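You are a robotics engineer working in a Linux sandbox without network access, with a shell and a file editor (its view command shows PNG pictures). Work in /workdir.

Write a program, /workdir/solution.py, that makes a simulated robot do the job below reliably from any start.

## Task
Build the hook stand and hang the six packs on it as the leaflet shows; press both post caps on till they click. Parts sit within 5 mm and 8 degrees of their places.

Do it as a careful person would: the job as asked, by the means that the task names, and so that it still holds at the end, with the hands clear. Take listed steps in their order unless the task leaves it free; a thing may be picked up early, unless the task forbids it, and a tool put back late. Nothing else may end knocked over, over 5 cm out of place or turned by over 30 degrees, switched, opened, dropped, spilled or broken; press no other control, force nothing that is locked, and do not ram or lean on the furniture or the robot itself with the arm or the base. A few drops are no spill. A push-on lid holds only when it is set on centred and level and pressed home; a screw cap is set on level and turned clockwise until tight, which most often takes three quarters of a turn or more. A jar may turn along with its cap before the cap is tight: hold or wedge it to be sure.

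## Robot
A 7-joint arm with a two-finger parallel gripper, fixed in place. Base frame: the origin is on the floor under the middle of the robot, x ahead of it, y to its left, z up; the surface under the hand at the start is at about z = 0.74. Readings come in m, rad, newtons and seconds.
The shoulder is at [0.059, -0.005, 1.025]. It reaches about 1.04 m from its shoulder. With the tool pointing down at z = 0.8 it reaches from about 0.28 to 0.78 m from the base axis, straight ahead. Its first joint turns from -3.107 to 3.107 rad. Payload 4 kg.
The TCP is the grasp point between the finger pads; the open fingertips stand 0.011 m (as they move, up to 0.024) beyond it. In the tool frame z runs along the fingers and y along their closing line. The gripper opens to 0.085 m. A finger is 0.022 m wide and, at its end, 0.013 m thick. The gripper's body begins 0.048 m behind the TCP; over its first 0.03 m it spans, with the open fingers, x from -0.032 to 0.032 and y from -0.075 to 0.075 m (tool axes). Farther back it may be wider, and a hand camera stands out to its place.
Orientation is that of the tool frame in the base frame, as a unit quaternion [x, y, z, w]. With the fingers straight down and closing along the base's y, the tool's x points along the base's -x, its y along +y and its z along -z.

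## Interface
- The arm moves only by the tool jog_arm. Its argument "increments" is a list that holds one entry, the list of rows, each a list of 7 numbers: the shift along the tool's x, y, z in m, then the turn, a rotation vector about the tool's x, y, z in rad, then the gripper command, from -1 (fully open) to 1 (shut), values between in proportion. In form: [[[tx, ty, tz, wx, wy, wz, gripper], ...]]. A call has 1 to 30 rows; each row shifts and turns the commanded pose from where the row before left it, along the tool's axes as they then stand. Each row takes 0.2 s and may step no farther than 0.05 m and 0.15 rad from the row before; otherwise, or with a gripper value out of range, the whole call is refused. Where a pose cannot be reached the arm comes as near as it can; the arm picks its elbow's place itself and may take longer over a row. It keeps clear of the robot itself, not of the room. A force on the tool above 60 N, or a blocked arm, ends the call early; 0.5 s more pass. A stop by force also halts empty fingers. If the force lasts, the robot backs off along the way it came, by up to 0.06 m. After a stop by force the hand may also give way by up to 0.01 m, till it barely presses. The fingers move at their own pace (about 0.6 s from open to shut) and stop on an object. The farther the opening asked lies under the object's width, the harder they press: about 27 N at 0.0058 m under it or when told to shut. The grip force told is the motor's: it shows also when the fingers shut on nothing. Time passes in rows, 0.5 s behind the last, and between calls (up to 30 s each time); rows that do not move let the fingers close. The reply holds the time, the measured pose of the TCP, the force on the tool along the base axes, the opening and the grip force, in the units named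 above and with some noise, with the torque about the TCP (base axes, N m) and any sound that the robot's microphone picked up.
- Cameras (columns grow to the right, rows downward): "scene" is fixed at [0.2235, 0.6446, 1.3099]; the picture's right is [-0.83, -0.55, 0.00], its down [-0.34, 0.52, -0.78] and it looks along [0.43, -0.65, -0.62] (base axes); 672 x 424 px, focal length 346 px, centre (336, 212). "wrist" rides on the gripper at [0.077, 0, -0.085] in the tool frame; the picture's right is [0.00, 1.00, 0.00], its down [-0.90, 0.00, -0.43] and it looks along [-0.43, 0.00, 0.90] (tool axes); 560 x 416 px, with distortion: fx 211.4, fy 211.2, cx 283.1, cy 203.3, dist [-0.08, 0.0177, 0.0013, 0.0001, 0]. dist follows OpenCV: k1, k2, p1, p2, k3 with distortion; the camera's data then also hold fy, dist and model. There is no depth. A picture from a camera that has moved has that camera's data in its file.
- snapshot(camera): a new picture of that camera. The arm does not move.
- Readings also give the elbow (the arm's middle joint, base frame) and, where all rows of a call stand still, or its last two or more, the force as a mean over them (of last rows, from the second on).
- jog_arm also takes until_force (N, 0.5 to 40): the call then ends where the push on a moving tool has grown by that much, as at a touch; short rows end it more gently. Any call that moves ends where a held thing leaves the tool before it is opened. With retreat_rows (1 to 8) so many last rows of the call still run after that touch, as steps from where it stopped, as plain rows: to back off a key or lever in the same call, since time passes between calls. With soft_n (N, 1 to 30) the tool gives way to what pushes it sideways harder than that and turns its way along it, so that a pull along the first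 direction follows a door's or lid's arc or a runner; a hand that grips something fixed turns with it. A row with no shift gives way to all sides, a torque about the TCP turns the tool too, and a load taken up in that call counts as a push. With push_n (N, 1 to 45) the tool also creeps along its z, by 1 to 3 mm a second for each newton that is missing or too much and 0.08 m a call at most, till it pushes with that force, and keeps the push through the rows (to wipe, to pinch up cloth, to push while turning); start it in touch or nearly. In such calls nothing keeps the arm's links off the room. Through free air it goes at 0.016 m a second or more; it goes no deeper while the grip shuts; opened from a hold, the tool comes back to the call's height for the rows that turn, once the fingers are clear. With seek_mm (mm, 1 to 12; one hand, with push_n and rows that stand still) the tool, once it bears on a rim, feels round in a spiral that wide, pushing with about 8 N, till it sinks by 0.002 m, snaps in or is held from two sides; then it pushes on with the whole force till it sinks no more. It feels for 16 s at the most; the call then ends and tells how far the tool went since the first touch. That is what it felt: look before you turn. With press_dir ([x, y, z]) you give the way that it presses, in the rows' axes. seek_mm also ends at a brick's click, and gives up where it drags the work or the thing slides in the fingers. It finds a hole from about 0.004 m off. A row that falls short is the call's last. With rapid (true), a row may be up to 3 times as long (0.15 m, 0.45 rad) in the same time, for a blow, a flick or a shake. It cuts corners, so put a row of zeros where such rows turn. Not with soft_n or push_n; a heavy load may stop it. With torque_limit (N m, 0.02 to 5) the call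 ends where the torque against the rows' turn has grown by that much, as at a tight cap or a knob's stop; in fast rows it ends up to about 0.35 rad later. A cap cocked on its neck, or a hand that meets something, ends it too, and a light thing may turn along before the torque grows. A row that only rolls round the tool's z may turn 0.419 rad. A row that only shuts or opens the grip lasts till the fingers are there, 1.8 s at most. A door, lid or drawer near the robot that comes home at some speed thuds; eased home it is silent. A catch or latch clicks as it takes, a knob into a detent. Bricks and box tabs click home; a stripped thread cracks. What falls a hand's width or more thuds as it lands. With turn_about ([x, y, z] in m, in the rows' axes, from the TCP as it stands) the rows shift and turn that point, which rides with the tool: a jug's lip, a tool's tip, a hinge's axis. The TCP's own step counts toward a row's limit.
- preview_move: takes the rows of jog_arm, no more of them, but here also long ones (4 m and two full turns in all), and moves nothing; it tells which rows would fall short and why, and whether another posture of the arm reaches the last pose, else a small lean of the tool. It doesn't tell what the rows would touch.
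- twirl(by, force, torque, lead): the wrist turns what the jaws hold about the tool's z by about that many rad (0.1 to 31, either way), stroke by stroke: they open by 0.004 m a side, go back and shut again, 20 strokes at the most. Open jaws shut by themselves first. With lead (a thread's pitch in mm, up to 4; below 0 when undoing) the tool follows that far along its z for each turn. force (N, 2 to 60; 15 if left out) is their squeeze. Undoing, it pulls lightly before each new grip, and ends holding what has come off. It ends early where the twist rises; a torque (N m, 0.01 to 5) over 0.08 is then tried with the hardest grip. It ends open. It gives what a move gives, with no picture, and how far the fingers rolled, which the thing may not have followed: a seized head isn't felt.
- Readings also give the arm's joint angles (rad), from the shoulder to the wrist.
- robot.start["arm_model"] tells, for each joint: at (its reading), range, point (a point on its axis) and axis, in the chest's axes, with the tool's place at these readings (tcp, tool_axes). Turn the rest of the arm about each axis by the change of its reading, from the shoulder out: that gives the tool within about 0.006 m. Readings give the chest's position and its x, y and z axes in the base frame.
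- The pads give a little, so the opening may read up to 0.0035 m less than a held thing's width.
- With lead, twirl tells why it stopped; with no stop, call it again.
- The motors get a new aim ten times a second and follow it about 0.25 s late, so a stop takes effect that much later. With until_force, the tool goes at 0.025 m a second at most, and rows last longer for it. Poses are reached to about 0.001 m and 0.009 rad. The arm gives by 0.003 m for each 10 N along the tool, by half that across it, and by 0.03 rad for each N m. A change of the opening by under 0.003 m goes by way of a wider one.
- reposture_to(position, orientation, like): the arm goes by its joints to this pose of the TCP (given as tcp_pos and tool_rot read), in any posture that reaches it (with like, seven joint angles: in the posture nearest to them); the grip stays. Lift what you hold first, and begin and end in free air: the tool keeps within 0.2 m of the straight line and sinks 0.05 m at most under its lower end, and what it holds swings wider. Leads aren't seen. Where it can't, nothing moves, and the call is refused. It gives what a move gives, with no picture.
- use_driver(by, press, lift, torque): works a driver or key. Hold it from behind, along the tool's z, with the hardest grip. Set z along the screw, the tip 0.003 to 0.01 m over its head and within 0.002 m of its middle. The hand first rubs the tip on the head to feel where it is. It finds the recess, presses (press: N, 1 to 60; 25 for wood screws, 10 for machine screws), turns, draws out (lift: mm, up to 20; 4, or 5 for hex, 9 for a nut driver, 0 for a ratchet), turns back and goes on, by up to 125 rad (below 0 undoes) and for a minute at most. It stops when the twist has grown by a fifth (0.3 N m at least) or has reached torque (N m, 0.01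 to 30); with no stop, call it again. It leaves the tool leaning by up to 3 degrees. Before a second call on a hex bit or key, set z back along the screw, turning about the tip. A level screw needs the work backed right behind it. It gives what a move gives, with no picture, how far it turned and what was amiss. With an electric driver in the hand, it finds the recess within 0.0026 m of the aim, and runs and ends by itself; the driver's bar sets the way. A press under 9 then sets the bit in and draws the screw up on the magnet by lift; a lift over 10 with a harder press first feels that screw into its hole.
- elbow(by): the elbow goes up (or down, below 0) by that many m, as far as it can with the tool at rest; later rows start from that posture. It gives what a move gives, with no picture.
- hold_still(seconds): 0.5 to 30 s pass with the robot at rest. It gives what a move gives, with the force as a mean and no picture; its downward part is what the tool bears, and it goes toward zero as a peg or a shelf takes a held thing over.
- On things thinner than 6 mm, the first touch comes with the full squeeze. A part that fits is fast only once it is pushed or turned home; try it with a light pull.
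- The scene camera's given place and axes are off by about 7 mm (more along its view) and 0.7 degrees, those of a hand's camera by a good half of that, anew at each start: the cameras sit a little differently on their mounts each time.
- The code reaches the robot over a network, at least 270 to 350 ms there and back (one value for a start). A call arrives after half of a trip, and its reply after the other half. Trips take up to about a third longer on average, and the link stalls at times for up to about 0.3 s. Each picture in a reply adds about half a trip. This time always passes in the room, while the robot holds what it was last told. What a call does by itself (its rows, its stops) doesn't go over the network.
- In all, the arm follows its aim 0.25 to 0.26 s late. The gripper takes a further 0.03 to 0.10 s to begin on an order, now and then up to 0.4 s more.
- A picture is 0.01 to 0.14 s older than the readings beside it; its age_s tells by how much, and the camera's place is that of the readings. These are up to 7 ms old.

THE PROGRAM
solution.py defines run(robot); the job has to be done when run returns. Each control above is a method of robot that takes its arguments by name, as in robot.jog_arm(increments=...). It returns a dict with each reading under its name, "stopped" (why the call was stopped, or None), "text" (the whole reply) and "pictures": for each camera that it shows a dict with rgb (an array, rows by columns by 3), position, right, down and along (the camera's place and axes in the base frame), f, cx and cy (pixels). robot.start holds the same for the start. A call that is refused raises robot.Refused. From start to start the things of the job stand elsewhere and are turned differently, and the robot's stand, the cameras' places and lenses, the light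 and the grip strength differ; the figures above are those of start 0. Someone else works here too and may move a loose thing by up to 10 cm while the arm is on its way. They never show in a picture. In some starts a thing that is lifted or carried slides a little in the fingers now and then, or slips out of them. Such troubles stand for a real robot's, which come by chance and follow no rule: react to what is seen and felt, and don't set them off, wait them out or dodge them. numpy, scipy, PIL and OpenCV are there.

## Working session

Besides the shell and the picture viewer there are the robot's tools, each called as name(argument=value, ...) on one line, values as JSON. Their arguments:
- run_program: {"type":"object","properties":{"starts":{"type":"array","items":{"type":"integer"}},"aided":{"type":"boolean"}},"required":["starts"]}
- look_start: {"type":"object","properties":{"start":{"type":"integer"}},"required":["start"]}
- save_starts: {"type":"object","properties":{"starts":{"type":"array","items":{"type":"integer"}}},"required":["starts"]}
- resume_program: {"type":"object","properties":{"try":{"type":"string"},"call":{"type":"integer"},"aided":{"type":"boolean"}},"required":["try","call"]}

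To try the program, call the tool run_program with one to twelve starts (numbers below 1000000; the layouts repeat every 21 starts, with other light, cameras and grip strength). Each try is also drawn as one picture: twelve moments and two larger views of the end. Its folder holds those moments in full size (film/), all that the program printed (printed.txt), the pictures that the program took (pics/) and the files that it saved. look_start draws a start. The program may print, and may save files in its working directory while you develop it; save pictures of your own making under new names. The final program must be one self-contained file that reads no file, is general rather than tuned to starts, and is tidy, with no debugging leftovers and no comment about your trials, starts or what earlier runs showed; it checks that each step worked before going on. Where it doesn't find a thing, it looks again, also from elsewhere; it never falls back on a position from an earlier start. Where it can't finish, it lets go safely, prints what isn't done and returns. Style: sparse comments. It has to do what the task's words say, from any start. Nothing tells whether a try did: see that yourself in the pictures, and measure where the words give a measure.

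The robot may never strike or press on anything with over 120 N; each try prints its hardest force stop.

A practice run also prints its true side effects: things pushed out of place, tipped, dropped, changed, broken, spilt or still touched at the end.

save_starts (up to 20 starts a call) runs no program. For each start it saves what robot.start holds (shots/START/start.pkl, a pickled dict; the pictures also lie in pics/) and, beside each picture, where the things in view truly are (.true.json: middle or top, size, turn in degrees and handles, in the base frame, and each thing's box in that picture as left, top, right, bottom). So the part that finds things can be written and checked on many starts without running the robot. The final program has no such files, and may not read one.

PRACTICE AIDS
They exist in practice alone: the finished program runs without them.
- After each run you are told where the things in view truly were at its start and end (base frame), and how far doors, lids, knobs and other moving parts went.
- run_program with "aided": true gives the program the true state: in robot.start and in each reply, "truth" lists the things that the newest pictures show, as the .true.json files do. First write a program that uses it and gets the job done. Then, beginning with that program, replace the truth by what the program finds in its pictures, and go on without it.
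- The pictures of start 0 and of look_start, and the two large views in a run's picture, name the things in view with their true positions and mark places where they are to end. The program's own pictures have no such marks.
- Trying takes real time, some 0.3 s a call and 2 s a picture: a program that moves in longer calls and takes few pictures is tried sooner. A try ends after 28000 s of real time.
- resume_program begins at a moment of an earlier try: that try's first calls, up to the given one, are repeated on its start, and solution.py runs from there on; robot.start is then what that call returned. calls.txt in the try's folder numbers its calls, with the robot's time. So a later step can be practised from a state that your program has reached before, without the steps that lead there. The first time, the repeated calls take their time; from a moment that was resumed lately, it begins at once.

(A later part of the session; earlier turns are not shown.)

```bash
cd /workdir && cat src/f_arm.py src/g_grips.py src/e_world.py
```

```text
# ---------------------------------------------------------------- the arm

class Trouble(Exception):
    """A step did not go as planned."""


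class NoWay(Trouble):
    """The arm cannot get there from where it is."""


MAST = [(bulk(upright(-55, 165, (740, 1700), 78)), np.eye(4))]
COLUMN = MAST + [(bulk(upright(60, 0, (740, 1080), 55), box((-130, 140), 130, (680, 745))), np.eye(4))]
GIVE = 0.3 * MM
CLUTTER = [(bulk(box(3000, 3000, (-500, 112))), pose(Z * TABLE))]
WAYS = np.array([Z] + [turn(Z * k * 2 * np.pi / n) @ turn(Y * slant) @ Z
                       for slant, n in ((0.26, 4), (0.52, 8), (0.8, 8)) for k in range(n)])


class Arm:
    def __init__(self, robot, obstacles, hazard):
        self.robot, self.obstacles, self.hazard = robot, obstacles, hazard
        self.kin = Kinematics(robot.start)
        self.lens = Lens()
        self.command, self.load, self.clicked, self.bias = -1.0, None, False, np.zeros(3)
        self.note(robot.start)

    def note(self, reply, aim=None):
        """Takes in a reply. aim is the commanded pose, where that is known."""
        self.reply, self.stopped = reply, reply['stopped']
        self.T = pose(reply['tcp_pos'] + self.bias, Rotation.from_quat(reply['tool_rot']).as_matrix())
        self.q = np.array(reply['joint angles'])
        self.opening = reply['opening'] / MM
        self.force = np.array(reply['contact_force'])
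        self.aim = shifted(self.T, -self.force * GIVE) if aim is None or self.stopped else aim
        self.clicked = self.clicked or 'snap' in str(reply.get('heard'))
        if self.load and self.opening < 1:
            self.load = None
            raise Trouble('the part left the fingers')
        return reply

    def jog(self, rows, **options):
        aim = None if 'push_n' in options else functools.reduce(np.matmul, untwist(np.array(rows)), self.aim)
        try:
            self.note(self.robot.jog_arm(increments=[[[*map(float, row), self.command] for row in rows]], **options), aim)
        except self.robot.Refused as refusal:
            raise Trouble(f'a move was refused: {refusal}') from None

    def follow(self, poses, **options):
        """Runs through the poses, one a row; says whether it got to the end."""
        rows = [twist(inv(a) @ b) for a, b in zip([self.aim, *poses], poses)]
        for k in range(0, len(rows), 30):
            self.jog(rows[k:k + 30], **options)
            if self.stopped:
                return False
        return True

    def line(self, *goals, step=0.025, **options):
        poses = [self.aim]
        for goal in goals:
            far, angle = apart(poses[-1], goal)
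            poses += list(between(poses[-1], goal, int(max(far / step, angle / 0.1)) + 1))
        return self.follow(poses[1:], **options)

    def settle(self, goal, points=((0, 0, 0),), within=0.7 * MM):
        """Trims the pose till the given points of the tool are where the goal puts them."""
        for _ in range(2):
            if np.linalg.norm(apply(self.T, points) - apply(goal, points), axis=1).max() < within:
                break
            self.jog([0.7 * twist(inv(self.T) @ goal), np.zeros(6)])

    def ease(self):
        """Gives way to what pushes on the tool."""
        if np.linalg.norm(self.force) > 3:
            self.line(self.T)

    def fingers(self, opening):
        self.command = float(np.clip(1 - opening / 42.5, -1, 1))
        self.jog(np.zeros((1, 6)))

    def pause(self):
        self.note(self.robot.hold_still(seconds=0.5), self.aim)

    def look(self):
        self.pause()
        pic = Picture(self.robot.snapshot(camera='wrist')['pictures']['wrist'], self.lens, self.opening)
        error = pic.tool[:3, 3] - self.T[:3, 3]
        self.bias, self.T, self.aim = self.bias + error, shifted(self.T, error), shifted(self.aim, error)
        return pic

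    def body_gap(self, T, things, enough, opening=None):
        least = gap(hand_cloud(self.opening if opening is None else opening), T, things, enough)
        if self.load:
            least = np.minimum(least, gap(shape_cloud(self.load[0]), T @ self.load[1], things, enough))
        return least

    def room(self, q, enough=20 * MM):
        """The least gap between the room and the arm, the hand and its load, for each set of angles."""
        things = self.obstacles()
        T, joints, _ = self.kin.forward(q)
        return np.minimum(arm_gap(joints, things + MAST), self.body_gap(T, things + COLUMN, enough))

    def sweep(self, a, b):
        return a + np.linspace(0, 1, int(np.abs(b - a) @ [45, 45, 25, 35, 15, 20, 8]) + 3)[:, None] * (b - a)

    def free(self, a, b, margin):
        """Whether the straight join keeps its distance from all that is known and, but for its ends, stays high."""
        q = self.sweep(a, b)
        T = self.kin.forward(q)[0]
        ends = [(k, np.linalg.norm(T[:, :3, 3] - T[k, :3, 3], axis=1), np.linalg.norm(T[:, :2, 3] - T[k, :2, 3], axis=1))
                for k in (0, -1)]
        over = self.body_gap(T, CLUTTER, 1 * MM)
        if (over < np.minimum.reduce([0 * over] + [over[k] - 10 * MM + 1.0 * aside for k, _, aside in ends])).any():
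            return False
        least = self.room(q, margin)
        need = np.minimum.reduce([np.full(len(q), margin)] + [least[k] - 1 * MM + 0.25 * far for k, far, _ in ends])
        return bool((least >= need - 1e-9).all())

    def lifts(self, q):
        """Postures over and behind the one given, and one high in the open."""
        T = self.kin.forward(q[None])[0][0]
        inward = -unit(T[:3, 3] * [1, 1, 0]) * max(np.hypot(*T[:2, 3]) - 0.42, 0)
        poses = np.array([shifted(T, Z * up + inward * share) for up, share in
                          ((0.05, 0), (0.12, 0), (0.2, 0), (0.08, 0.3), (0.16, 0.5), (0.22, 0.9))]
                         + [T @ at(z=-50), shifted(T @ at(z=-70), Z * 0.07)])
        near, reached = self.kin.solve(poses, np.tile(q, (len(poses), 1)), 10, relax=False)
        return [*near[reached & (np.abs(near - q).max(1) < 1.3)], np.array([heading(T[:3, 3]), 0.1, 0, 1.55, 0, 1.15, q[6]])]

    def escape(self, q):
        """Postures that work their way from q up into the open, found by trial."""
        chain = [q]
        for _ in range(8):
            T, x = self.kin.forward(chain[-1][None])[0][0], RANDOM.normal(size=(40, 6)) * np.repeat([0.03, 0.15], 3)
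            near, reached = self.kin.solve(pose(T[:3, 3] + x[:, :3] + 0.02 * Z, turn(x[:, 3:]) @ T[:3, :3]),
                                           chain[-1] + RANDOM.normal(size=(40, 7)) * 0.1, 10, relax=False)
            worth = np.where(reached, 3 * self.room(near, 0.05) + x[:, 2] - 0.03 * self.kin.strain(near), -np.inf)
            chain += itertools.islice((near[k] for k in np.argsort(-worth)[:10] if self.free(chain[-1], near[k], 4 * MM)), 1)
        return chain[1:]

    def link(self, nodes, margin):
        """The shortest chain of free joins from the first of the postures to the second, or None."""
        nodes = np.array(nodes)
        nodes = nodes[(self.room(nodes) > 3 * MM) | (np.arange(len(nodes)) < 2)]
        cost, checked = np.abs(nodes[:, None] - nodes) @ [1, 1, 0.5, 1, 0.3, 0.4, 0.1], set()
        if self.load:
            s = np.array([0.1, 0.3, 0.5, 0.7, 0.9])[:, None, None, None]
            T = self.kin.forward((nodes[:, None] * s + nodes * (1 - s)).reshape(-1, 7))[0]
            cost *= 1 + self.hazard(apply(T @ self.load[1], self.load[0].centre)).reshape(-1, *cost.shape).mean(0)
        cost += 0.7
        while True:
            far, before = csgraph.dijkstra(cost, indices=1, return_predecessors=True)
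            if not np.isfinite(far[0]):
                return None
            chain = [0]
            while chain[-1] != 1:
                chain.append(before[chain[-1]])
            for a, b in zip(chain, chain[1:]):
                if (a, b) not in checked and not self.free(nodes[a], nodes[b], margin):
                    cost[a, b] = cost[b, a] = np.inf
                    break
                checked.add((a, b))
            else:
                return nodes[chain[1:]]

    def route(self, goal):
        nodes = [self.q, goal, *self.lifts(self.q), *self.lifts(goal)]
        for margin, trials in ((25, 0), (10, 0), (10, 1), (4, 1)):
            for q in (self.q, goal) * trials:
                nodes += self.escape(q)
            chain = self.link(nodes, margin * MM)
            if chain is not None:
                return chain
        raise NoWay('no free way for the arm')

    def swing(self, goal, depth=0):
        """Goes by the joints, in as many stretches as the controller needs to take it straight."""
        T = self.kin.forward(self.sweep(self.q, goal))[0]
        p, middle = T[:, :3, 3], (self.q + goal) / 2
        chord = unit(p[-1] - p[0])
        off = np.linalg.norm(p - p[0] - np.outer(np.clip((p - p[0]) @ chord, 0, np.linalg.norm(p[-1] - p[0])), chord), axis=1)
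        if depth > 2 or off.max() < 0.15 and p[:, 2].min() > p[[0, -1], 2].min() - 0.035:
            try:
                self.note(self.robot.reposture_to(position=(p[-1] - self.bias).tolist(), like=goal.tolist(),
                                                  orientation=Rotation.from_matrix(T[-1, :3, :3]).as_quat().tolist()), T[-1])
            except self.robot.Refused:
                if depth > 1:
                    raise NoWay('the arm found no way') from None
            else:
                if self.stopped:
                    raise Trouble('the arm was stopped on its way')
                return
        self.swing(middle, depth + 1)
        self.swing(goal, depth + 1)

    def travel(self, goal):
        for q in self.route(goal):
            self.swing(q)

    def approach(self, T, q):
        """Travels to the pose T, in a posture like q."""
        near, reached = self.kin.solve(T[None], q[None], 10, relax=False)
        if not reached[0]:
            raise Trouble('a pose is out of reach')
        self.travel(near[0])

    def choose(self, poses, costs, margin=15 * MM):
        """The cheapest of the poses that is reached with room to spare, and its angles."""
        q, cost = self.kin.postures(poses, self.q)
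        cost = cost + np.asarray(costs)[:, None]
        order = [k for k in np.argsort(cost, axis=None) if np.isfinite(cost.flat[k])]
        for s in range(0, len(order), 12):
            some = q.reshape(-1, 7)[order[s:s + 12]]
            good = np.nonzero(self.room(some, margin) >= margin)[0]
            if len(good):
                return order[s + good[0]] // q.shape[1], some[good[0]]
        return None, None

    def view(self, target, distance, wish=Z, slant=0.0, roll=None, besides=(), hiders=(), length=0 * X):
        """Takes a picture of target from about that far and from the way wished, unlike the pictures besides.

        Gives None where the camera cannot get there.
        """
        if not self.load and self.opening < 80 and self.body_gap(self.T[None], self.obstacles(), 10 * MM, 85)[0] > 8 * MM:
            self.fingers(85)
        inward = heading(-target)
        poses, costs = [], []
        for way in WAYS @ turn(Z * inward).T:
            cost = 2.5 * abs(np.arccos(min(way @ unit(wish), 1)) - slant) + 4 * abs(way[:2] @ length[:2])
            cost += sum(4 * np.exp(-(np.linalg.norm(way - unit(pic.T[:3, 3] - target)) / 0.5) ** 2) for pic in besides)
            around = target + 0.012 * np.array([X, -X, Y, -Y, Z])
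            cost += sum(3 * shape.blocks(apply(inv(T), target + way * distance), apply(inv(T), around)).mean() for shape, T in hiders)
            for spin, scale in itertools.product(np.arange(-3, 5) * np.pi / 4, (1, 1.25, 1.6)):
                yaw = (inward if roll is None else roll) + spin
                poses.append(pose(target + way * distance * scale, axes_from(-way, np.array([-np.sin(yaw), np.cos(yaw), 0]))))
                costs.append(cost + (0.2 if roll is None else 1.0) * abs(spin) + 3 * (scale - 1))
        poses = np.array(poses) @ rot(X, -0.1) @ inv(MOUNT)
        costs = np.array(costs) + 60 * np.maximum(-self.body_gap(poses, CLUTTER, 1 * MM), 0)
        for _ in range(4):
            k, q = self.choose(poses, costs, 22 * MM)
            if k is None:
                break
            try:
                self.travel(q)
                return self.look()
            except NoWay:
                costs[np.linalg.norm(poses[:, :3, 3] - poses[k, :3, 3], axis=1) < 0.06] += 10
        note('no view', target)  #dbg
        return None


# ---------------------------------------------------------------- grips

LOOSE = 4


class Grips:
    """The ways to hold a shape, as tool poses in its frame.

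    A family gives the points to hold, the closing line, the width there, the turns in degrees about that line,
    how far the fingertips go past the point, and a cost. From a cost of LOOSE on, a grip is only good for moving.
    """

    def __init__(self, shape, *families):
        rows = []
        for points, closing, width, angles, depths, cost in families:
            down = Y if closing[2] else -Z
            for (k, point), angle, (j, depth), side in itertools.product(enumerate(points), angles, enumerate(depths), (1, -1)):
                z, y = turn(closing * angle * DEG) @ down, closing * side
                T = pose((point + z * (depth - finger_tip(width))) * MM, np.c_[np.cross(y, z), y, z])
                way_in = np.array([T @ at(z=-back) for back in (0, 15, 35)])
                if gap(hand_cloud(width + 8), way_in, [(shape, np.eye(4))]).min() > 2 * MM and (
                        gap(hand_cloud(width + 1), T[None], [(shape, np.eye(4))])[0] > 0.2 * MM):
                    rows.append((T, width, cost + 0.25 * (k + j) + 0.6 * abs(angle) * DEG * (cost < LOOSE), cost >= LOOSE))
        self.T, self.width, self.cost, self.loose = map(np.array, zip(*rows))


def both_ways(*angles):
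    return sorted({s * a for a in angles for s in (1, -1)})


PACK_GRIPS = Grips(PACK, ([(0, 0, 56), (0, 0, 44), (0, 0, 33)], X, 50, (0, 10, 20, 25, 30, 35, 40, 50, 60, 75, 90, 110, 180), (14, 8, 3), 0),
                   ([(0, 0, 64)], X, 50, (0, 10, 20, 25), (6, 3.5), 0.7),
                   ([(0, -4, 48), (0, -4, 33)], X, 50, (30, 40, 50, 60, 120, 130, 140, 150), (4,), 0.7),
                   ([(0, 0, 20), (0, 0, 10)], X, 50, (45, 60, 75, 90, 110, 130), (8, 3), 1),
                   ([(0, 0, 52), (0, 0, 38)], Y, 20, (0, 10, 20, 30, 45, 60, 90, 120), (14, 6), 0.8))
GRIPS = {
    'post': Grips(POST, ([(0, 0, 138), (0, 0, 115)], X, 16, (0, 15, 30, 45, 60, 75, 90), (12, 6), 0),
                  ([(0, 0, 125), (0, 0, 85)], X, 16, (90, 75, 60, 45), (3, -2), 1.5),
                  ([(0, 0, 85), (0, 0, 130), (0, 0, 30)], X, 16, (40, 65, 90, 115, 140), (5, 0, -3), 5)),
    'bar': Grips(BAR, ([(0, 0, 14), (40, 0, 14)], Y, 6, both_ways(0, 15, 30, 45), (9, 4), 0),
                 ([(20, 0, 14.5), (60, 0, 14.5)], Z, 29, both_ways(0, 20, 40, 140, 160, 180), (8, 3), 2)),
    'cap': Grips(CAP, ([(0, 0, 11)], X, 22, (0, 15, 30, 45, 55, 90, 125, 135), (7, 4, 1), 0),
                 ([(0, 0, 7)], X, 22, (125, 135, 145, 180), (4, 1, -2), 4)),
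    'hook': Grips(HOOK, ([(0, 0, 22), (0, 0, 25)], Y, 12.8, both_ways(0, 15, 30, 45), (7, 3), 0),
                  *[([(s * 4, 0, z)], Y, 12.8, s * np.array(angles), (7, 3), 0.3) for s in (-1, 1)
                    for z, angles in ((16, (30, 40, 50)), (21, (45, 60, 75)), (25, (75, 90, 105, 120)))],
                  ([(0, 0, 30)], X, 19, both_ways(0, 15, 30, 45), (10,), 2),
                  *[([(s * 6.5, 0, 24)], Y, 12.8, [s * 135], (7, 3), 4) for s in (-1, 1)],
                  ([(0, 0, 20.5)], Z, 41, both_ways(60, 75, 90, 105, 120), (5,), 4),
                  *[([(0, -30, 8), (0, -65, 8)], way, 5, both_ways(*angles) if way[2] else both_ways(*np.subtract(angles, 90), 180),
                     (depth,), 5) for way in (X, Z, unit(X + Z), unit(X - Z)) for angles, depth in (((70, 90, 110), 3), ((45, 135), -3))]),
    'sign': Grips(SIGN, ([(0, 0, 80), (30, 0, 80)], Y, 4, both_ways(0, 15, 30, 45), (12,), 0),
                  ([(40, 0, 14), (40, 0, 19)], X, 20, both_ways(45, 55, 65, 75, 90, 110, 130), (2, -1, -4), 4)),
    'blue': PACK_GRIPS, 'orange': PACK_GRIPS, 'green': PACK_GRIPS}
BACK = 60


def hold_costs(arm, paths, grips, widths, things, skip=False):
    """For each path of a part and each grip, the cost of holding it along the path and the angles at its end.

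    The open hand must also get away backwards from the end. The cost is inf where this cannot be done, and for the
    grips to skip.
    """
    tools = (paths[:, None] @ grips[None, :, None]).reshape(-1, paths.shape[1], 4, 4)
    width, end = np.tile(widths, len(paths)), tools[:, -1]
    far = np.linalg.norm(end[:, :3, 3] - arm.kin.hand * end[:, :3, 2] - arm.kin.shoulder, axis=1)
    least = np.where((end[:, 2, 2] > 0.05) | (far > arm.kin.upper + arm.kin.fore) | np.resize(skip, len(end)), -1, 12 * MM)
    checks = [(end, 8, 0), (end, 0, 0), (end @ at(z=-20), 8, 0), (end @ at(z=-40), 10, 2 * MM), (end @ at(z=-BACK), 12, 5 * MM)]
    for poses, wider, spare in checks + [(tools[:, k], 0, 0) for k in range(paths.shape[1] - 1)]:
        for w in np.unique(width[least > 1.5 * MM]):
            some = np.nonzero((least > 1.5 * MM) & (width == w))[0]
            least[some] = np.minimum(least[some], gap(hand_cloud(w + wider), poses[some], things + COLUMN, 12 * MM + spare) - spare)
    cost, angles = np.full(len(end), np.inf), np.zeros((len(end), 7))
    some = np.nonzero(least > 1.5 * MM)[0]
    if len(some):
        q, strain = arm.kin.postures(end[some], arm.q, 2)
        i, k = np.nonzero(np.isfinite(strain))
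        if len(i):
            chain = [q[i, k]]
            for poses in (end @ at(z=-BACK), tools[:, 0]):
                near, reached = arm.kin.solve(poses[some[i]], q[i, k], 5, relax=False)
                strain[i, k] += np.where(reached & (np.abs(near - q[i, k]).max(1) < 0.8), 0.5 * arm.kin.strain(near), np.inf)
                chain.append(near)
            room = arm_gap(arm.kin.forward(np.concatenate(chain))[1], things + MAST).reshape(3, -1).min(0)
            strain[i, k] += np.where(room > 6 * MM, 0, np.inf)
        lean = np.arccos(np.clip(-end[some, 2, 2], -1, 1))
        cost[some] = 0.6 * strain.min(1) + 0.8 * lean ** 2 + 3 * np.exp(-(least[some] - 1.5 * MM) / (1.7 * MM))
        angles[some] = q[np.arange(len(some)), strain.argmin(1)]
    return cost.reshape(len(paths), -1), angles.reshape(len(paths), -1, 7)

# ---------------------------------------------------------------- keeping clear

class Cloud:
    """Points over a moving body, in small bunches so that far ones are ruled out at once."""

    def __init__(self, points, size=32):
        bunches = [points]
        while len(bunches[0]) > size:
            order = [b[np.argsort(b[:, np.ptp(b, axis=0).argmax()])] for b in bunches]
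            bunches = [half for b in order for half in np.array_split(b, 2)]
        self.points = np.array([b[np.arange(len(bunches[0])) % len(b)] for b in bunches])
        self.centres = self.points.mean(1)
        self.radii = np.linalg.norm(self.points - self.centres[:, None], axis=2).max(1)


CLOUDS = {}


def hand_cloud(opening):
    key = int(round(opening))
    if key not in CLOUDS:
        solids = hand_shape(key).solids
        tips = Shape(solids[0:2] + solids[5:7], step=3, patch=3.5)
        rest = Shape([solids[2], solids[7]] + solids[10:], step=0, patch=7)
        CLOUDS[key] = Cloud(np.r_[tips.edge, tips.skin, rest.skin, rest.corners])
    return CLOUDS[key]


def shape_cloud(shape):
    if shape not in CLOUDS:
        dense = Shape(shape.solids, step=0, patch=5)
        CLOUDS[shape] = Cloud(np.r_[dense.skin, dense.corners])
    return CLOUDS[shape]


def gap(cloud, poses, things, enough=20 * MM):
    """How far the cloud stays from the things (shape, pose) at each of its poses, up to enough."""
    least = np.full(len(poses), enough)
    centres = apply(poses, cloud.centres)
    for shape, T in things:
        near = np.linalg.norm(centres - apply(T, shape.centre), axis=2) - cloud.radii - shape.radius < enough
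        i, k = np.nonzero(near)
        if len(i):
            back = inv(T)
            close = shape.depth(apply(back, centres[i, k])).min(1) - cloud.radii[k] < least[i]
            i, k = i[close], k[close]
            for s in range(0, len(i), 400):
                local = apply(back @ poses[i[s:s + 400]], cloud.points[k[s:s + 400]])
                np.minimum.at(least, i[s:s + 400], shape.depth(local.reshape(-1, 3)).reshape(len(local), -1).min(1))
    return least


def arm_gap(joints, things):
    """How far the arm's links stay from the things; joints holds points on its axes."""
    s = np.linspace(0, 1, 7)[:, None]
    points = np.concatenate([joints[:, None, a] * (1 - s) + joints[:, None, b] * s for a, b in ((2, 3), (3, 5), (5, 6))], 1)
    least = np.full(len(points), np.inf)
    for shape, T in things:
        if (np.linalg.norm(points - apply(T, shape.centre), axis=2) < shape.radius + 0.08).any():
            depth = shape.depth(apply(inv(T), points.reshape(-1, 3))).reshape(len(points), -1)
            least = np.minimum(least, depth.min(1) - 0.05)
    return least
```

```bash
cd /workdir && cat src/c_x_find.py && cat tmp/harness.py
```

```text
# ---------------------------------------------------------------- finding things

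def tilted(axis, *degrees):
    return [rot(axis, d * DEG) for d in degrees]


class Kind:
    """A sort of thing: its body, its outlines and coloured areas, and the ways in which it may rest."""

    def __init__(self, name, body, edges, areas=None, rests=(np.eye(4),), twins=(), turns=24, flat=False, spots=None):
        self.name, self.body, self.edges, self.rests, self.flat = name, body, edges, rests, flat
        self.twins = np.array([np.eye(4), *twins])
        self.some_twins = self.twins[::len(self.twins) // 8 or 1]
        self.areas = []
        for shape, colour in areas or edges:
            shown = np.nonzero(shape.tint > 0)[0]
            some = shown[::len(shown) // 130 + 1]
            self.areas.append((shape.skin[some], shape.skin_area[some] * shape.tint[some, None] * len(shown) / len(some), colour))
        self.resting = self._resting(rests, turns)
        arms = np.linalg.norm(np.cross((body.corners - body.centre)[:, None], np.eye(3)), axis=2).max(0)
        size = np.ptp(body.corners, axis=0)
        self.length = np.eye(3)[size.argmax()] * (size.max() > 1.8 * np.median(size))
        self.loose = (8, 8, 0.1, 0.02, 0.02, 3) if flat else (4, 4, 4, *np.clip(6 * MM / arms / DEG, 2, 12))
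        self.spots = self.areas[0][0][::len(self.areas[0][0]) // 20 + 1] if spots is None else np.array(spots) * MM

    def aligned(self, T, like):
        """Of the poses that look the same as T, the one nearest to like."""
        if len(self.twins) > 2:
            return pose(T[:3, 3], axes_from(T[:3, 2], like[:3, 0]))
        return min((T @ twin for twin in self.twins), key=lambda A: apart(A, like)[1])

    def off(self, T, goal):
        """How far the middle of the thing at T is from the goal, and how far it is turned."""
        middle = pose(self.body.centre)
        return apart(self.aligned(T, goal) @ middle, goal @ middle)

    def overlaps(self, A, B):
        return np.mean(self.body.depth(apply(inv(B) @ A, shape_cloud(self.body).points.reshape(-1, 3))).min(1) < 2 * MM) > 0.25

    def _resting(self, rests, turns):
        poses, ways = [], []
        for (way, rest), lift in itertools.product(enumerate(rests), (0,) if self.flat else (0, 8 * MM)):
            alike = sum(abs((rest @ twin @ inv(rest))[2, 2] - 1) < 1e-6 for twin in self.twins)
            for k in range(-(-turns // alike)):
                T = rot(Z, k * 2 * np.pi / turns) @ rest @ pose(-self.body.centre)
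                T[2, 3] += lift - apply(T, self.body.corners)[:, 2].min()
                poses.append(T), ways.append(way)
        return np.array(poses), np.array(ways)


HALF_TURN = [rot(Z, np.pi)]
ROUND = tilted(Z, *range(15, 360, 15))
KINDS = {kind.name: kind for kind in [
    Kind('base', BASE, [(BASE, 'dark'), (STRIP, 'yellow')], [(STRIP, 'yellow'), (PLATE_FACE, 'slate')], turns=48, flat=True),
    Kind('tray', TRAY, [(TRAY_FACE, 'wood')], twins=HALF_TURN, flat=True),
    Kind('board', BOARD, [(BOARD_FACE, 'wood')], twins=HALF_TURN, flat=True),
    Kind('leaflet', LEAFLET, [(PANEL, 'dark')], [(PANEL, 'dark'), (MARGIN, 'paper')], flat=True),
    Kind('post', POST, [(POST, 'chrome')], rests=tilted(X, 0, 90), twins=ROUND, turns=48,
         spots=[(0, 0, z) for z in range(5, 190, 12)]),
    Kind('bar', BAR, [(BAR, 'dark')], rests=tilted(X, 0, 90, 180), twins=HALF_TURN, turns=72,
         spots=[(x, 0, z) for x in np.linspace(-128, 128, 11) for z in (8, 20)]),
    Kind('cap', CAP, [(CAP, 'red')], rests=tilted(X, 0, 90, 180), twins=ROUND, turns=8),
    Kind('hook', HOOK, [(HOOK, 'chrome')], turns=48,
         rests=[rot(X, 0.06), rot(X, 0.24) @ rot(Y, np.pi)] + tilted(Y, 90, -90),
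         spots=[ROD[0] + s * (ROD[1] - ROD[0]) for s in np.linspace(0.1, 1, 11)] + [(ROD[1] + ROD[2]) / 2]
         + [(x, 0, z) for x in (-5, 5) for z in (22, 36)]),
    Kind('sign', SIGN, [(SIGN_FACE, 'yellow')], None, tilted(X, 0, 90), HALF_TURN, 36),
    *[Kind(colour, PACK, [(PACK, colour)], [(PACK, colour), (PRINT, colour + ' print')],
           tilted(X, 0, 25, 50, 85) + tilted(Y, 90), HALF_TURN, 16)
      for colour in ('blue', 'orange', 'green')]]}


class Judge:
    """Marks poses of a kind by how well its colours fill its outline in the pictures; about 1 at best."""

    def __init__(self, kind, pics, others, floors=()):
        self.kind, self.pics, self.others, self.floors = kind, pics, others, floors
        self.images = {}

    def image(self, pic, colour):
        if (pic, colour) not in self.images:
            self.images[pic, colour] = pic.evidence(colour) * blank_out(pic, self.others)
        return self.images[pic, colour]

    def cover(self, poses, pics):
        score, whole, centre = np.zeros(len(poses)), 0.0, self.kind.body.centre
        for (points, areas, colour), pic in itertools.product(self.kind.areas, pics):
            rel = inv(pic.T) @ poses
            eye = inv(rel)[:, :3, 3] - centre
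            shown = np.maximum(eye @ areas.T - (areas * (points - centre)).sum(1), 0) / (eye ** 2).sum(1, keepdims=True)
            uv = pic.project(*np.swapaxes(rel[:, :3].astype(np.float32) @ np.c_[points, np.ones(len(points))].T.astype(np.float32), 0, 1))
            score += (shown * pic.sample(self.image(pic, colour), uv)).sum(1)
            whole += shown[0] @ (0.05 + pic.sample(np.abs(self.image(pic, colour)), uv[0]))
        return score / whole

    def polish(self, T, pics, spread=1.0):
        """Jiggles the pose T towards the best cover."""
        body, loose = self.kind.body, not self.kind.flat
        shift, spin = max(6 * MM, 0.09 * body.radius), np.clip(0.012 / body.radius, 0.08, 0.22)
        sigma = np.array([shift, shift, 5 * MM * loose, spin * loose, spin * loose, spin]) * spread
        T = T @ pose(body.centre)
        for _ in range(7):
            x = RANDOM.normal(size=(80, 6)) * sigma
            x[0] = 0
            poses = pose(T[:3, 3] + x[:, :3], turn(x[:, 3:]) @ T[:3, :3]) @ pose(-body.centre)
            sunk = np.maximum(TABLE - 1 * MM - (poses[:, 2, :3] @ body.corners.T).min(1) - poses[:, 2, 3], 0)
            poses[:, 2, 3] += sunk
            x[:, 2] += sunk
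            best = x[np.argsort(-self.cover(poses, pics))[:8]]
            step = best.mean(0)
            T = pose(T[:3, 3] + step[:3], turn(step[3:]) @ T[:3, :3])
            sigma = (0.35 * sigma + 0.5 * np.sqrt(best.var(0) + 0.5 * step ** 2)) * (sigma > 0)
        return T @ pose(-body.centre)

    def ground(self, T):
        """The low corners of the thing at T, and how far they are above what lies under them."""
        points = apply(T, self.kind.body.corners)
        gaps = points[:, 2] - TABLE
        for shape, F in self.floors:
            gaps = np.minimum(gaps, (np.abs(apply(inv(F), points)) - shape.solids[0].corners.max(0)).max(1))
        return points[gaps < 15 * MM], gaps[gaps < 15 * MM]

    def fit(self, T, pics, reach=0, loose=None, pivot=None):
        kind = self.kind
        frame = T @ pose(kind.body.centre if pivot is None else pivot)
        return fit(kind.edges, T, pics, loose or kind.loose, frame, self.others, None if kind.flat else self.ground, reach)

    def mark(self, T, share, pics):
        """From 0 to 1. A standing post mirrors the bench, so its colour tells nothing; few things lie upside down."""
        if not share or self.kind.name == 'post' and T[2, 2] > 0.9:
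            return 0.7 * share
        return share * soft(self.cover(T[None], pics)[0], 0.2, 1.1) * (0.85 if T[2, 2] < -0.7 else 1)

    def trim(self, T, pics, **options):
        """The pose that the edges give near T, and its mark."""
        found = [self.fit(T, pics, reach, **options) for reach in (0, 10)]
        return max(((T, self.mark(T, share, pics)) for T, share in found), key=lambda f: f[1])

    def near(self, point, yaw=np.eye(4), ways=3):
        """The best pose of a thing that rests on about that point in whatever way, and its mark."""
        pics = facing(self.pics, point + Z * 0.02, 5)
        if not pics:
            return pose(point), 0.0
        poses, rests = self.kind.resting
        shifts = np.r_[[0 * X], rot(Z, np.arange(6) * np.pi / 3)[:, :3, 0], 2 * rot(Z, np.arange(6) * np.pi / 3 + 0.5)[:, :3, 0]]
        shifts = shifts[:max(1, 2000 // len(poses))] * 0.16 * self.kind.body.radius
        poses = pose((shifts + point)[:, None]) @ yaw @ poses
        poses, rests = poses.reshape(-1, 4, 4), np.tile(rests, len(shifts))
        cover = self.cover(poses, pics)
        if cover.max() < -0.25:
            return poses[0], 0.0
        order = np.argsort(-cover)
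        firsts = order[np.sort(np.unique(rests[order], return_index=True)[1])[:ways]]
        poses = np.array([self.polish(T, pics) for T in poses[firsts[cover[firsts] >= cover.max() - 0.25]]])
        cover = self.cover(poses, pics)
        found = max((self.trim(T, pics) for T in poses[cover >= cover.max() - 0.12]), key=lambda f: f[1])
        slides = found[0] @ pose(np.outer([0, *range(-60, 61, 6)], self.kind.length) * MM)
        if self.kind.name == 'post':
            slides = np.r_[slides, slides @ at(z=POST_LENGTH) @ rot(X, np.pi)]
            k = np.argmax([self.fit(T, pics)[1] for T in slides])
        else:
            k = self.cover(slides, pics).argmax()
        return max(found, self.trim(slides[k], pics), key=lambda f: f[1]) if k else found

    def spots(self, area, count):
        """Places in the area where the kind's colour shows, the likeliest first."""
        kind = self.kind
        images = [self.image(pic, kind.areas[0][2]) for pic in self.pics]
        levels, rim = {}, int(kind.body.radius / area.cell) + 2
        best = np.full(area.size, -np.inf, np.float32)
        for T in kind.resting[0]:
            total = np.zeros(area.size, np.float32)
            for x, y, z in apply(T, kind.spots):
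                h, i, j = np.abs(HEIGHTS - z).argmin(), rim + round(x / area.cell), rim + round(y / area.cell)
                if h not in levels:
                    levels[h] = np.pad(cv2.GaussianBlur(area.level(HEIGHTS[h], self.pics, images), (0, 0), 0.7), rim,
                                       constant_values=-0.5)
                total += levels[h][i:i + area.size[0], j:j + area.size[1]]
            np.maximum(best, total / len(kind.spots), out=best)
        best = cv2.GaussianBlur(best, (0, 0), 0.06 * kind.body.radius / area.cell) if kind.areas[0][2] != 'chrome' else best
        reach = int(np.clip(kind.body.radius * 0.4, 0.01, 0.03) / area.cell)
        peaks = np.argwhere((best == ndimage.maximum_filter(best, 2 * reach + 1)) & (best > -0.65))
        return [area.point(i, j) for i, j in peaks[np.argsort(-best[tuple(peaks.T)])[:count]]]

    def search(self, area, tries, count=1):
        """Things of the kind in the area as (pose, mark), the surest first; it ends at count sure ones."""
        found, kept = [], []
        for point in self.spots(area, tries):
            found.append(self.near(point, pose(R=area.F[:3, :3])))
            kept = []
            for T, mark in sorted(found, key=lambda f: -f[1]):
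                if area.holds(apply(T, self.kind.body.centre)) and not any(self.kind.overlaps(T, other) for other, _ in kept):
                    kept.append((T, mark))
            if sum(mark > 0.45 for _, mark in kept) >= count:
                break
        return kept


def blank_out(pic, things):
    """0 where the things (shape, pose) show in the picture, 1 elsewhere."""
    mask = np.ones(pic.raw.shape[:2], np.float32)
    for shape, T in things:
        for solid in shape.solids:
            uv = pic.pixels(apply(T, solid.outline))
            uv = uv[np.abs(uv).max(1) < 2000]
            if len(uv) > 2:
                outline = cv2.convexHull(uv.round().astype(np.int32))
                cv2.fillConvexPoly(mask, outline, 0)
                cv2.polylines(mask, [outline], True, 0, 2)
    return mask


class Area:
    """A level rectangle, x by y in the frame F, as a grid of cells."""

    def __init__(self, F, x, y, cell=3 * MM):
        self.F, self.cell, (self.corner, self.far) = F, cell, np.array([x, y]).T
        self.size = tuple(int(np.ceil((b - a) / cell / 8)) * 8 for a, b in (x, y))

    def holds(self, point):
        p = apply(inv(self.F), point)[:2]
        return bool(((p > self.corner) & (p < self.far)).all())

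    def point(self, i, j, height=0.0):
        x, y, z = np.broadcast_arrays(self.corner[0] + i * self.cell, self.corner[1] + j * self.cell, height)
        return np.stack([x, y, z], -1) @ self.F[:3, :3].T + self.F[:3, 3]

    def points(self, every):
        return self.point(*np.mgrid[:self.size[0]:every, :self.size[1]:every].reshape(2, -1))

    def level(self, height, pics, images):
        """The mean of what the images show at that height over each cell; near pictures count more."""
        total, weight = 0.0, 0.5
        coarse = self.point(*np.mgrid[-4.5:self.size[0] + 4:8, -4.5:self.size[1] + 4:8], height)
        for pic, image in zip(pics, images):
            near = 1 / np.linalg.norm(coarse - pic.T[:3, 3], axis=2, keepdims=True)
            maps = cv2.resize(np.dstack([pic.pixels(coarse), near]).astype(np.float32), None, fx=8, fy=8)[8:-8, 8:-8]
            uv = np.ascontiguousarray(maps[..., :2])
            total = total + maps[..., 2] * cv2.remap(image, uv, None, cv2.INTER_LINEAR)
            weight = weight + maps[..., 2] * cv2.remap(pic.clear, uv, None, cv2.INTER_LINEAR)
        return total / weight


HEIGHTS = np.array([4, 9, 14, 20, 27, 36, 47, 60, 75, 92, 120, 160, 210]) * MM


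def facing(pics, point, count):
    """The nearest few pictures that show the point."""
    around = point + 0.03 * np.array([0 * X, X, -X, Y, -Y, Z, 2 * Z])
    worth = [pic.sample(pic.clear, pic.pixels(around)).mean() ** 2 / np.linalg.norm(pic.T[:3, 3] - point) for pic in pics]
    return [pics[k] for k in np.argsort(worth)[::-1][:count] if worth[k] > 0.3]


import pickle, time, traceback
_LOG, _CALLS, _EVENTS, _run = None, [], [], run
NAME={'base':'hook stand base','post':'stand post','bar':'notched bar','cap':'post cap','hook':'display hook','sign':'header sign','blue':'rim block pack','orange':'drain powder pack','green':'camphor tablet pack'}
def _fmt(v):
    if isinstance(v,np.ndarray): return '['+' '.join(f'{x:.1f}' if np.abs(v).max()>1.5 else f'{x:.3f}' for x in v.ravel())+']'
    if isinstance(v,(float,np.floating)): return f'{v:.2f}'
    return str(v).replace('\n',' | ')
def note(*a,part=None,dump=None):
    extra=''; last=_CALLS[-1][2] if _CALLS else {}
    if part is not None and last.get('truth') is not None:
        c=apply(part[1],part[0].kind.body.centre); ts=[t for t in last['truth'] if t['name']==NAME[part[0].kind.name]]
        if ts:
            t=min(ts,key=lambda t:np.linalg.norm(c-t['centre'])); e=(c-t['centre'])*1000
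            extra=f" <err {e[0]:.1f},{e[1]:.1f},{e[2]:.1f} t{np.arccos(np.clip(part[1][2,2],-1,1))/DEG:.0f}/{t['tilt']:.0f}>"
    j=_JOB[0] if _JOB else None
    if j is not None:
        _EVENTS.append(dict(what=a[0],call=len(_CALLS),fix=j.arm.lens.fix,gain=j.arm.lens.gain,stand=j.stand,top=j.top,tray=j.tray,board=j.board,leaflet=j.leaflet,
            parts=[(p.kind.name,p.T,j.slots.index(p.slot) if p.slot else None,p is j.held,p.last) for p in j.parts],load=j.arm.load and j.arm.load[1],T=j.arm.T.copy(),q=j.arm.q,
            part=part and (part[0].kind.name,part[1],j.parts.index(part[0]) if part[0] in j.parts else None)))
    if _LOG: print(len(_CALLS),f"{_now():.0f}s",f'c{time.process_time():.0f}',f'w{(time.time()-_T0)/60:.0f}',*map(_fmt,a),extra,file=_LOG,flush=True)
_JOB=[]; _N=[0]; _T0=time.time(); _LIMIT=70
_init=Job.__init__
def _init2(self,robot): _init(self,robot); _JOB[:]=[self]
Job.__init__=_init2
import random
_ODDS={'post':.3,'bar':.5,'cap':.45,'hook':.5,'pack':.4,'sign':.7}
_WANT={k for k,p in _ODDS.items() if random.SystemRandom().random()<p}
def _stage(r,k):
    j=_JOB[0]; R=random.SystemRandom()
    if not (j.held and j.arm.load): return
    name=j.held.kind.name; name=name if name in _ODDS else 'pack'
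    if name not in _WANT or R.random()>(0.6 if name in ('bar','sign') else 0.3): return
    q=j.arm.q+R.uniform(.1,.8)*(np.array(k['like'])-j.arm.q); T=j.arm.kin.forward(q[None])[0][0]
    try: r.reposture_to(position=T[:3,3].tolist(),like=q.tolist(),orientation=Rotation.from_matrix(T[:3,:3]).as_quat().tolist())
    except r.Refused: return
    _WANT.discard(name); note('STAGED',name,apply(inv(j.tray),T[:3,3])*1000)
    r.jog_arm(increments=[[[0.0]*6+[float(np.clip(1-(j.arm.opening+25)/42.5,-1,1))]]*4])
    return r.jog_arm(increments=[[[0.0]*6+[1.0]]])
class _Rec:
    def __init__(s,r): s.r,s.start,s.Refused=r,r.start,r.Refused
    def __getattr__(s,name):
        def call(**k):
            if time.time()-_T0>_LIMIT*60: raise RuntimeError('wall clock')
            try: out=name=='reposture_to' and _stage(s.r,k) or getattr(s.r,name)(**k)
            except s.Refused as e:
                _CALLS.append((name,k,dict(refused=str(e),time_s=_CALLS[-1][2].get('time_s',0) if _CALLS else 0))); raise
            keep=dict(out); keep['pictures']={c:{**p,'rgb':cv2.imencode('.png',np.ascontiguousarray(p['rgb']))[1]} for c,p in (out.get('pictures') or {}).items()}
            if keep['pictures']:
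                with open(f'pics{_N[0]//60}.bin','ab') as f: pickle.dump((len(_CALLS),keep['pictures']),f)
                _N[0]+=1; keep['pictures']={}
            _CALLS.append((name,k,keep))
            if out.get('heard') and 'snap' not in str(out['heard']) or out.get('stopped') and 'as much as was asked' not in out['stopped']: note('!!',name,out.get('heard'),out.get('stopped'))
            return out
        return call
def run(robot):
    global _LOG
    _LOG=open('log.txt','w')
    try: _run(_Rec(robot))
    except Exception: traceback.print_exc(file=_LOG); print(traceback.format_exc()[-200:])
    finally:
        import resource; note('end','MB',resource.getrusage(0).ru_maxrss//1024); _LOG.flush()
        b=pickle.dumps(dict(start=dict(robot.start),calls=_CALLS,events=_EVENTS))
        for k in range(0,len(b),30000000): open(f'rec{k//30000000}.part','wb').write(b[k:k+30000000])
def _now(): return max([c[2].get('time_s',0) for c in _CALLS[-3:]]+[0])
```

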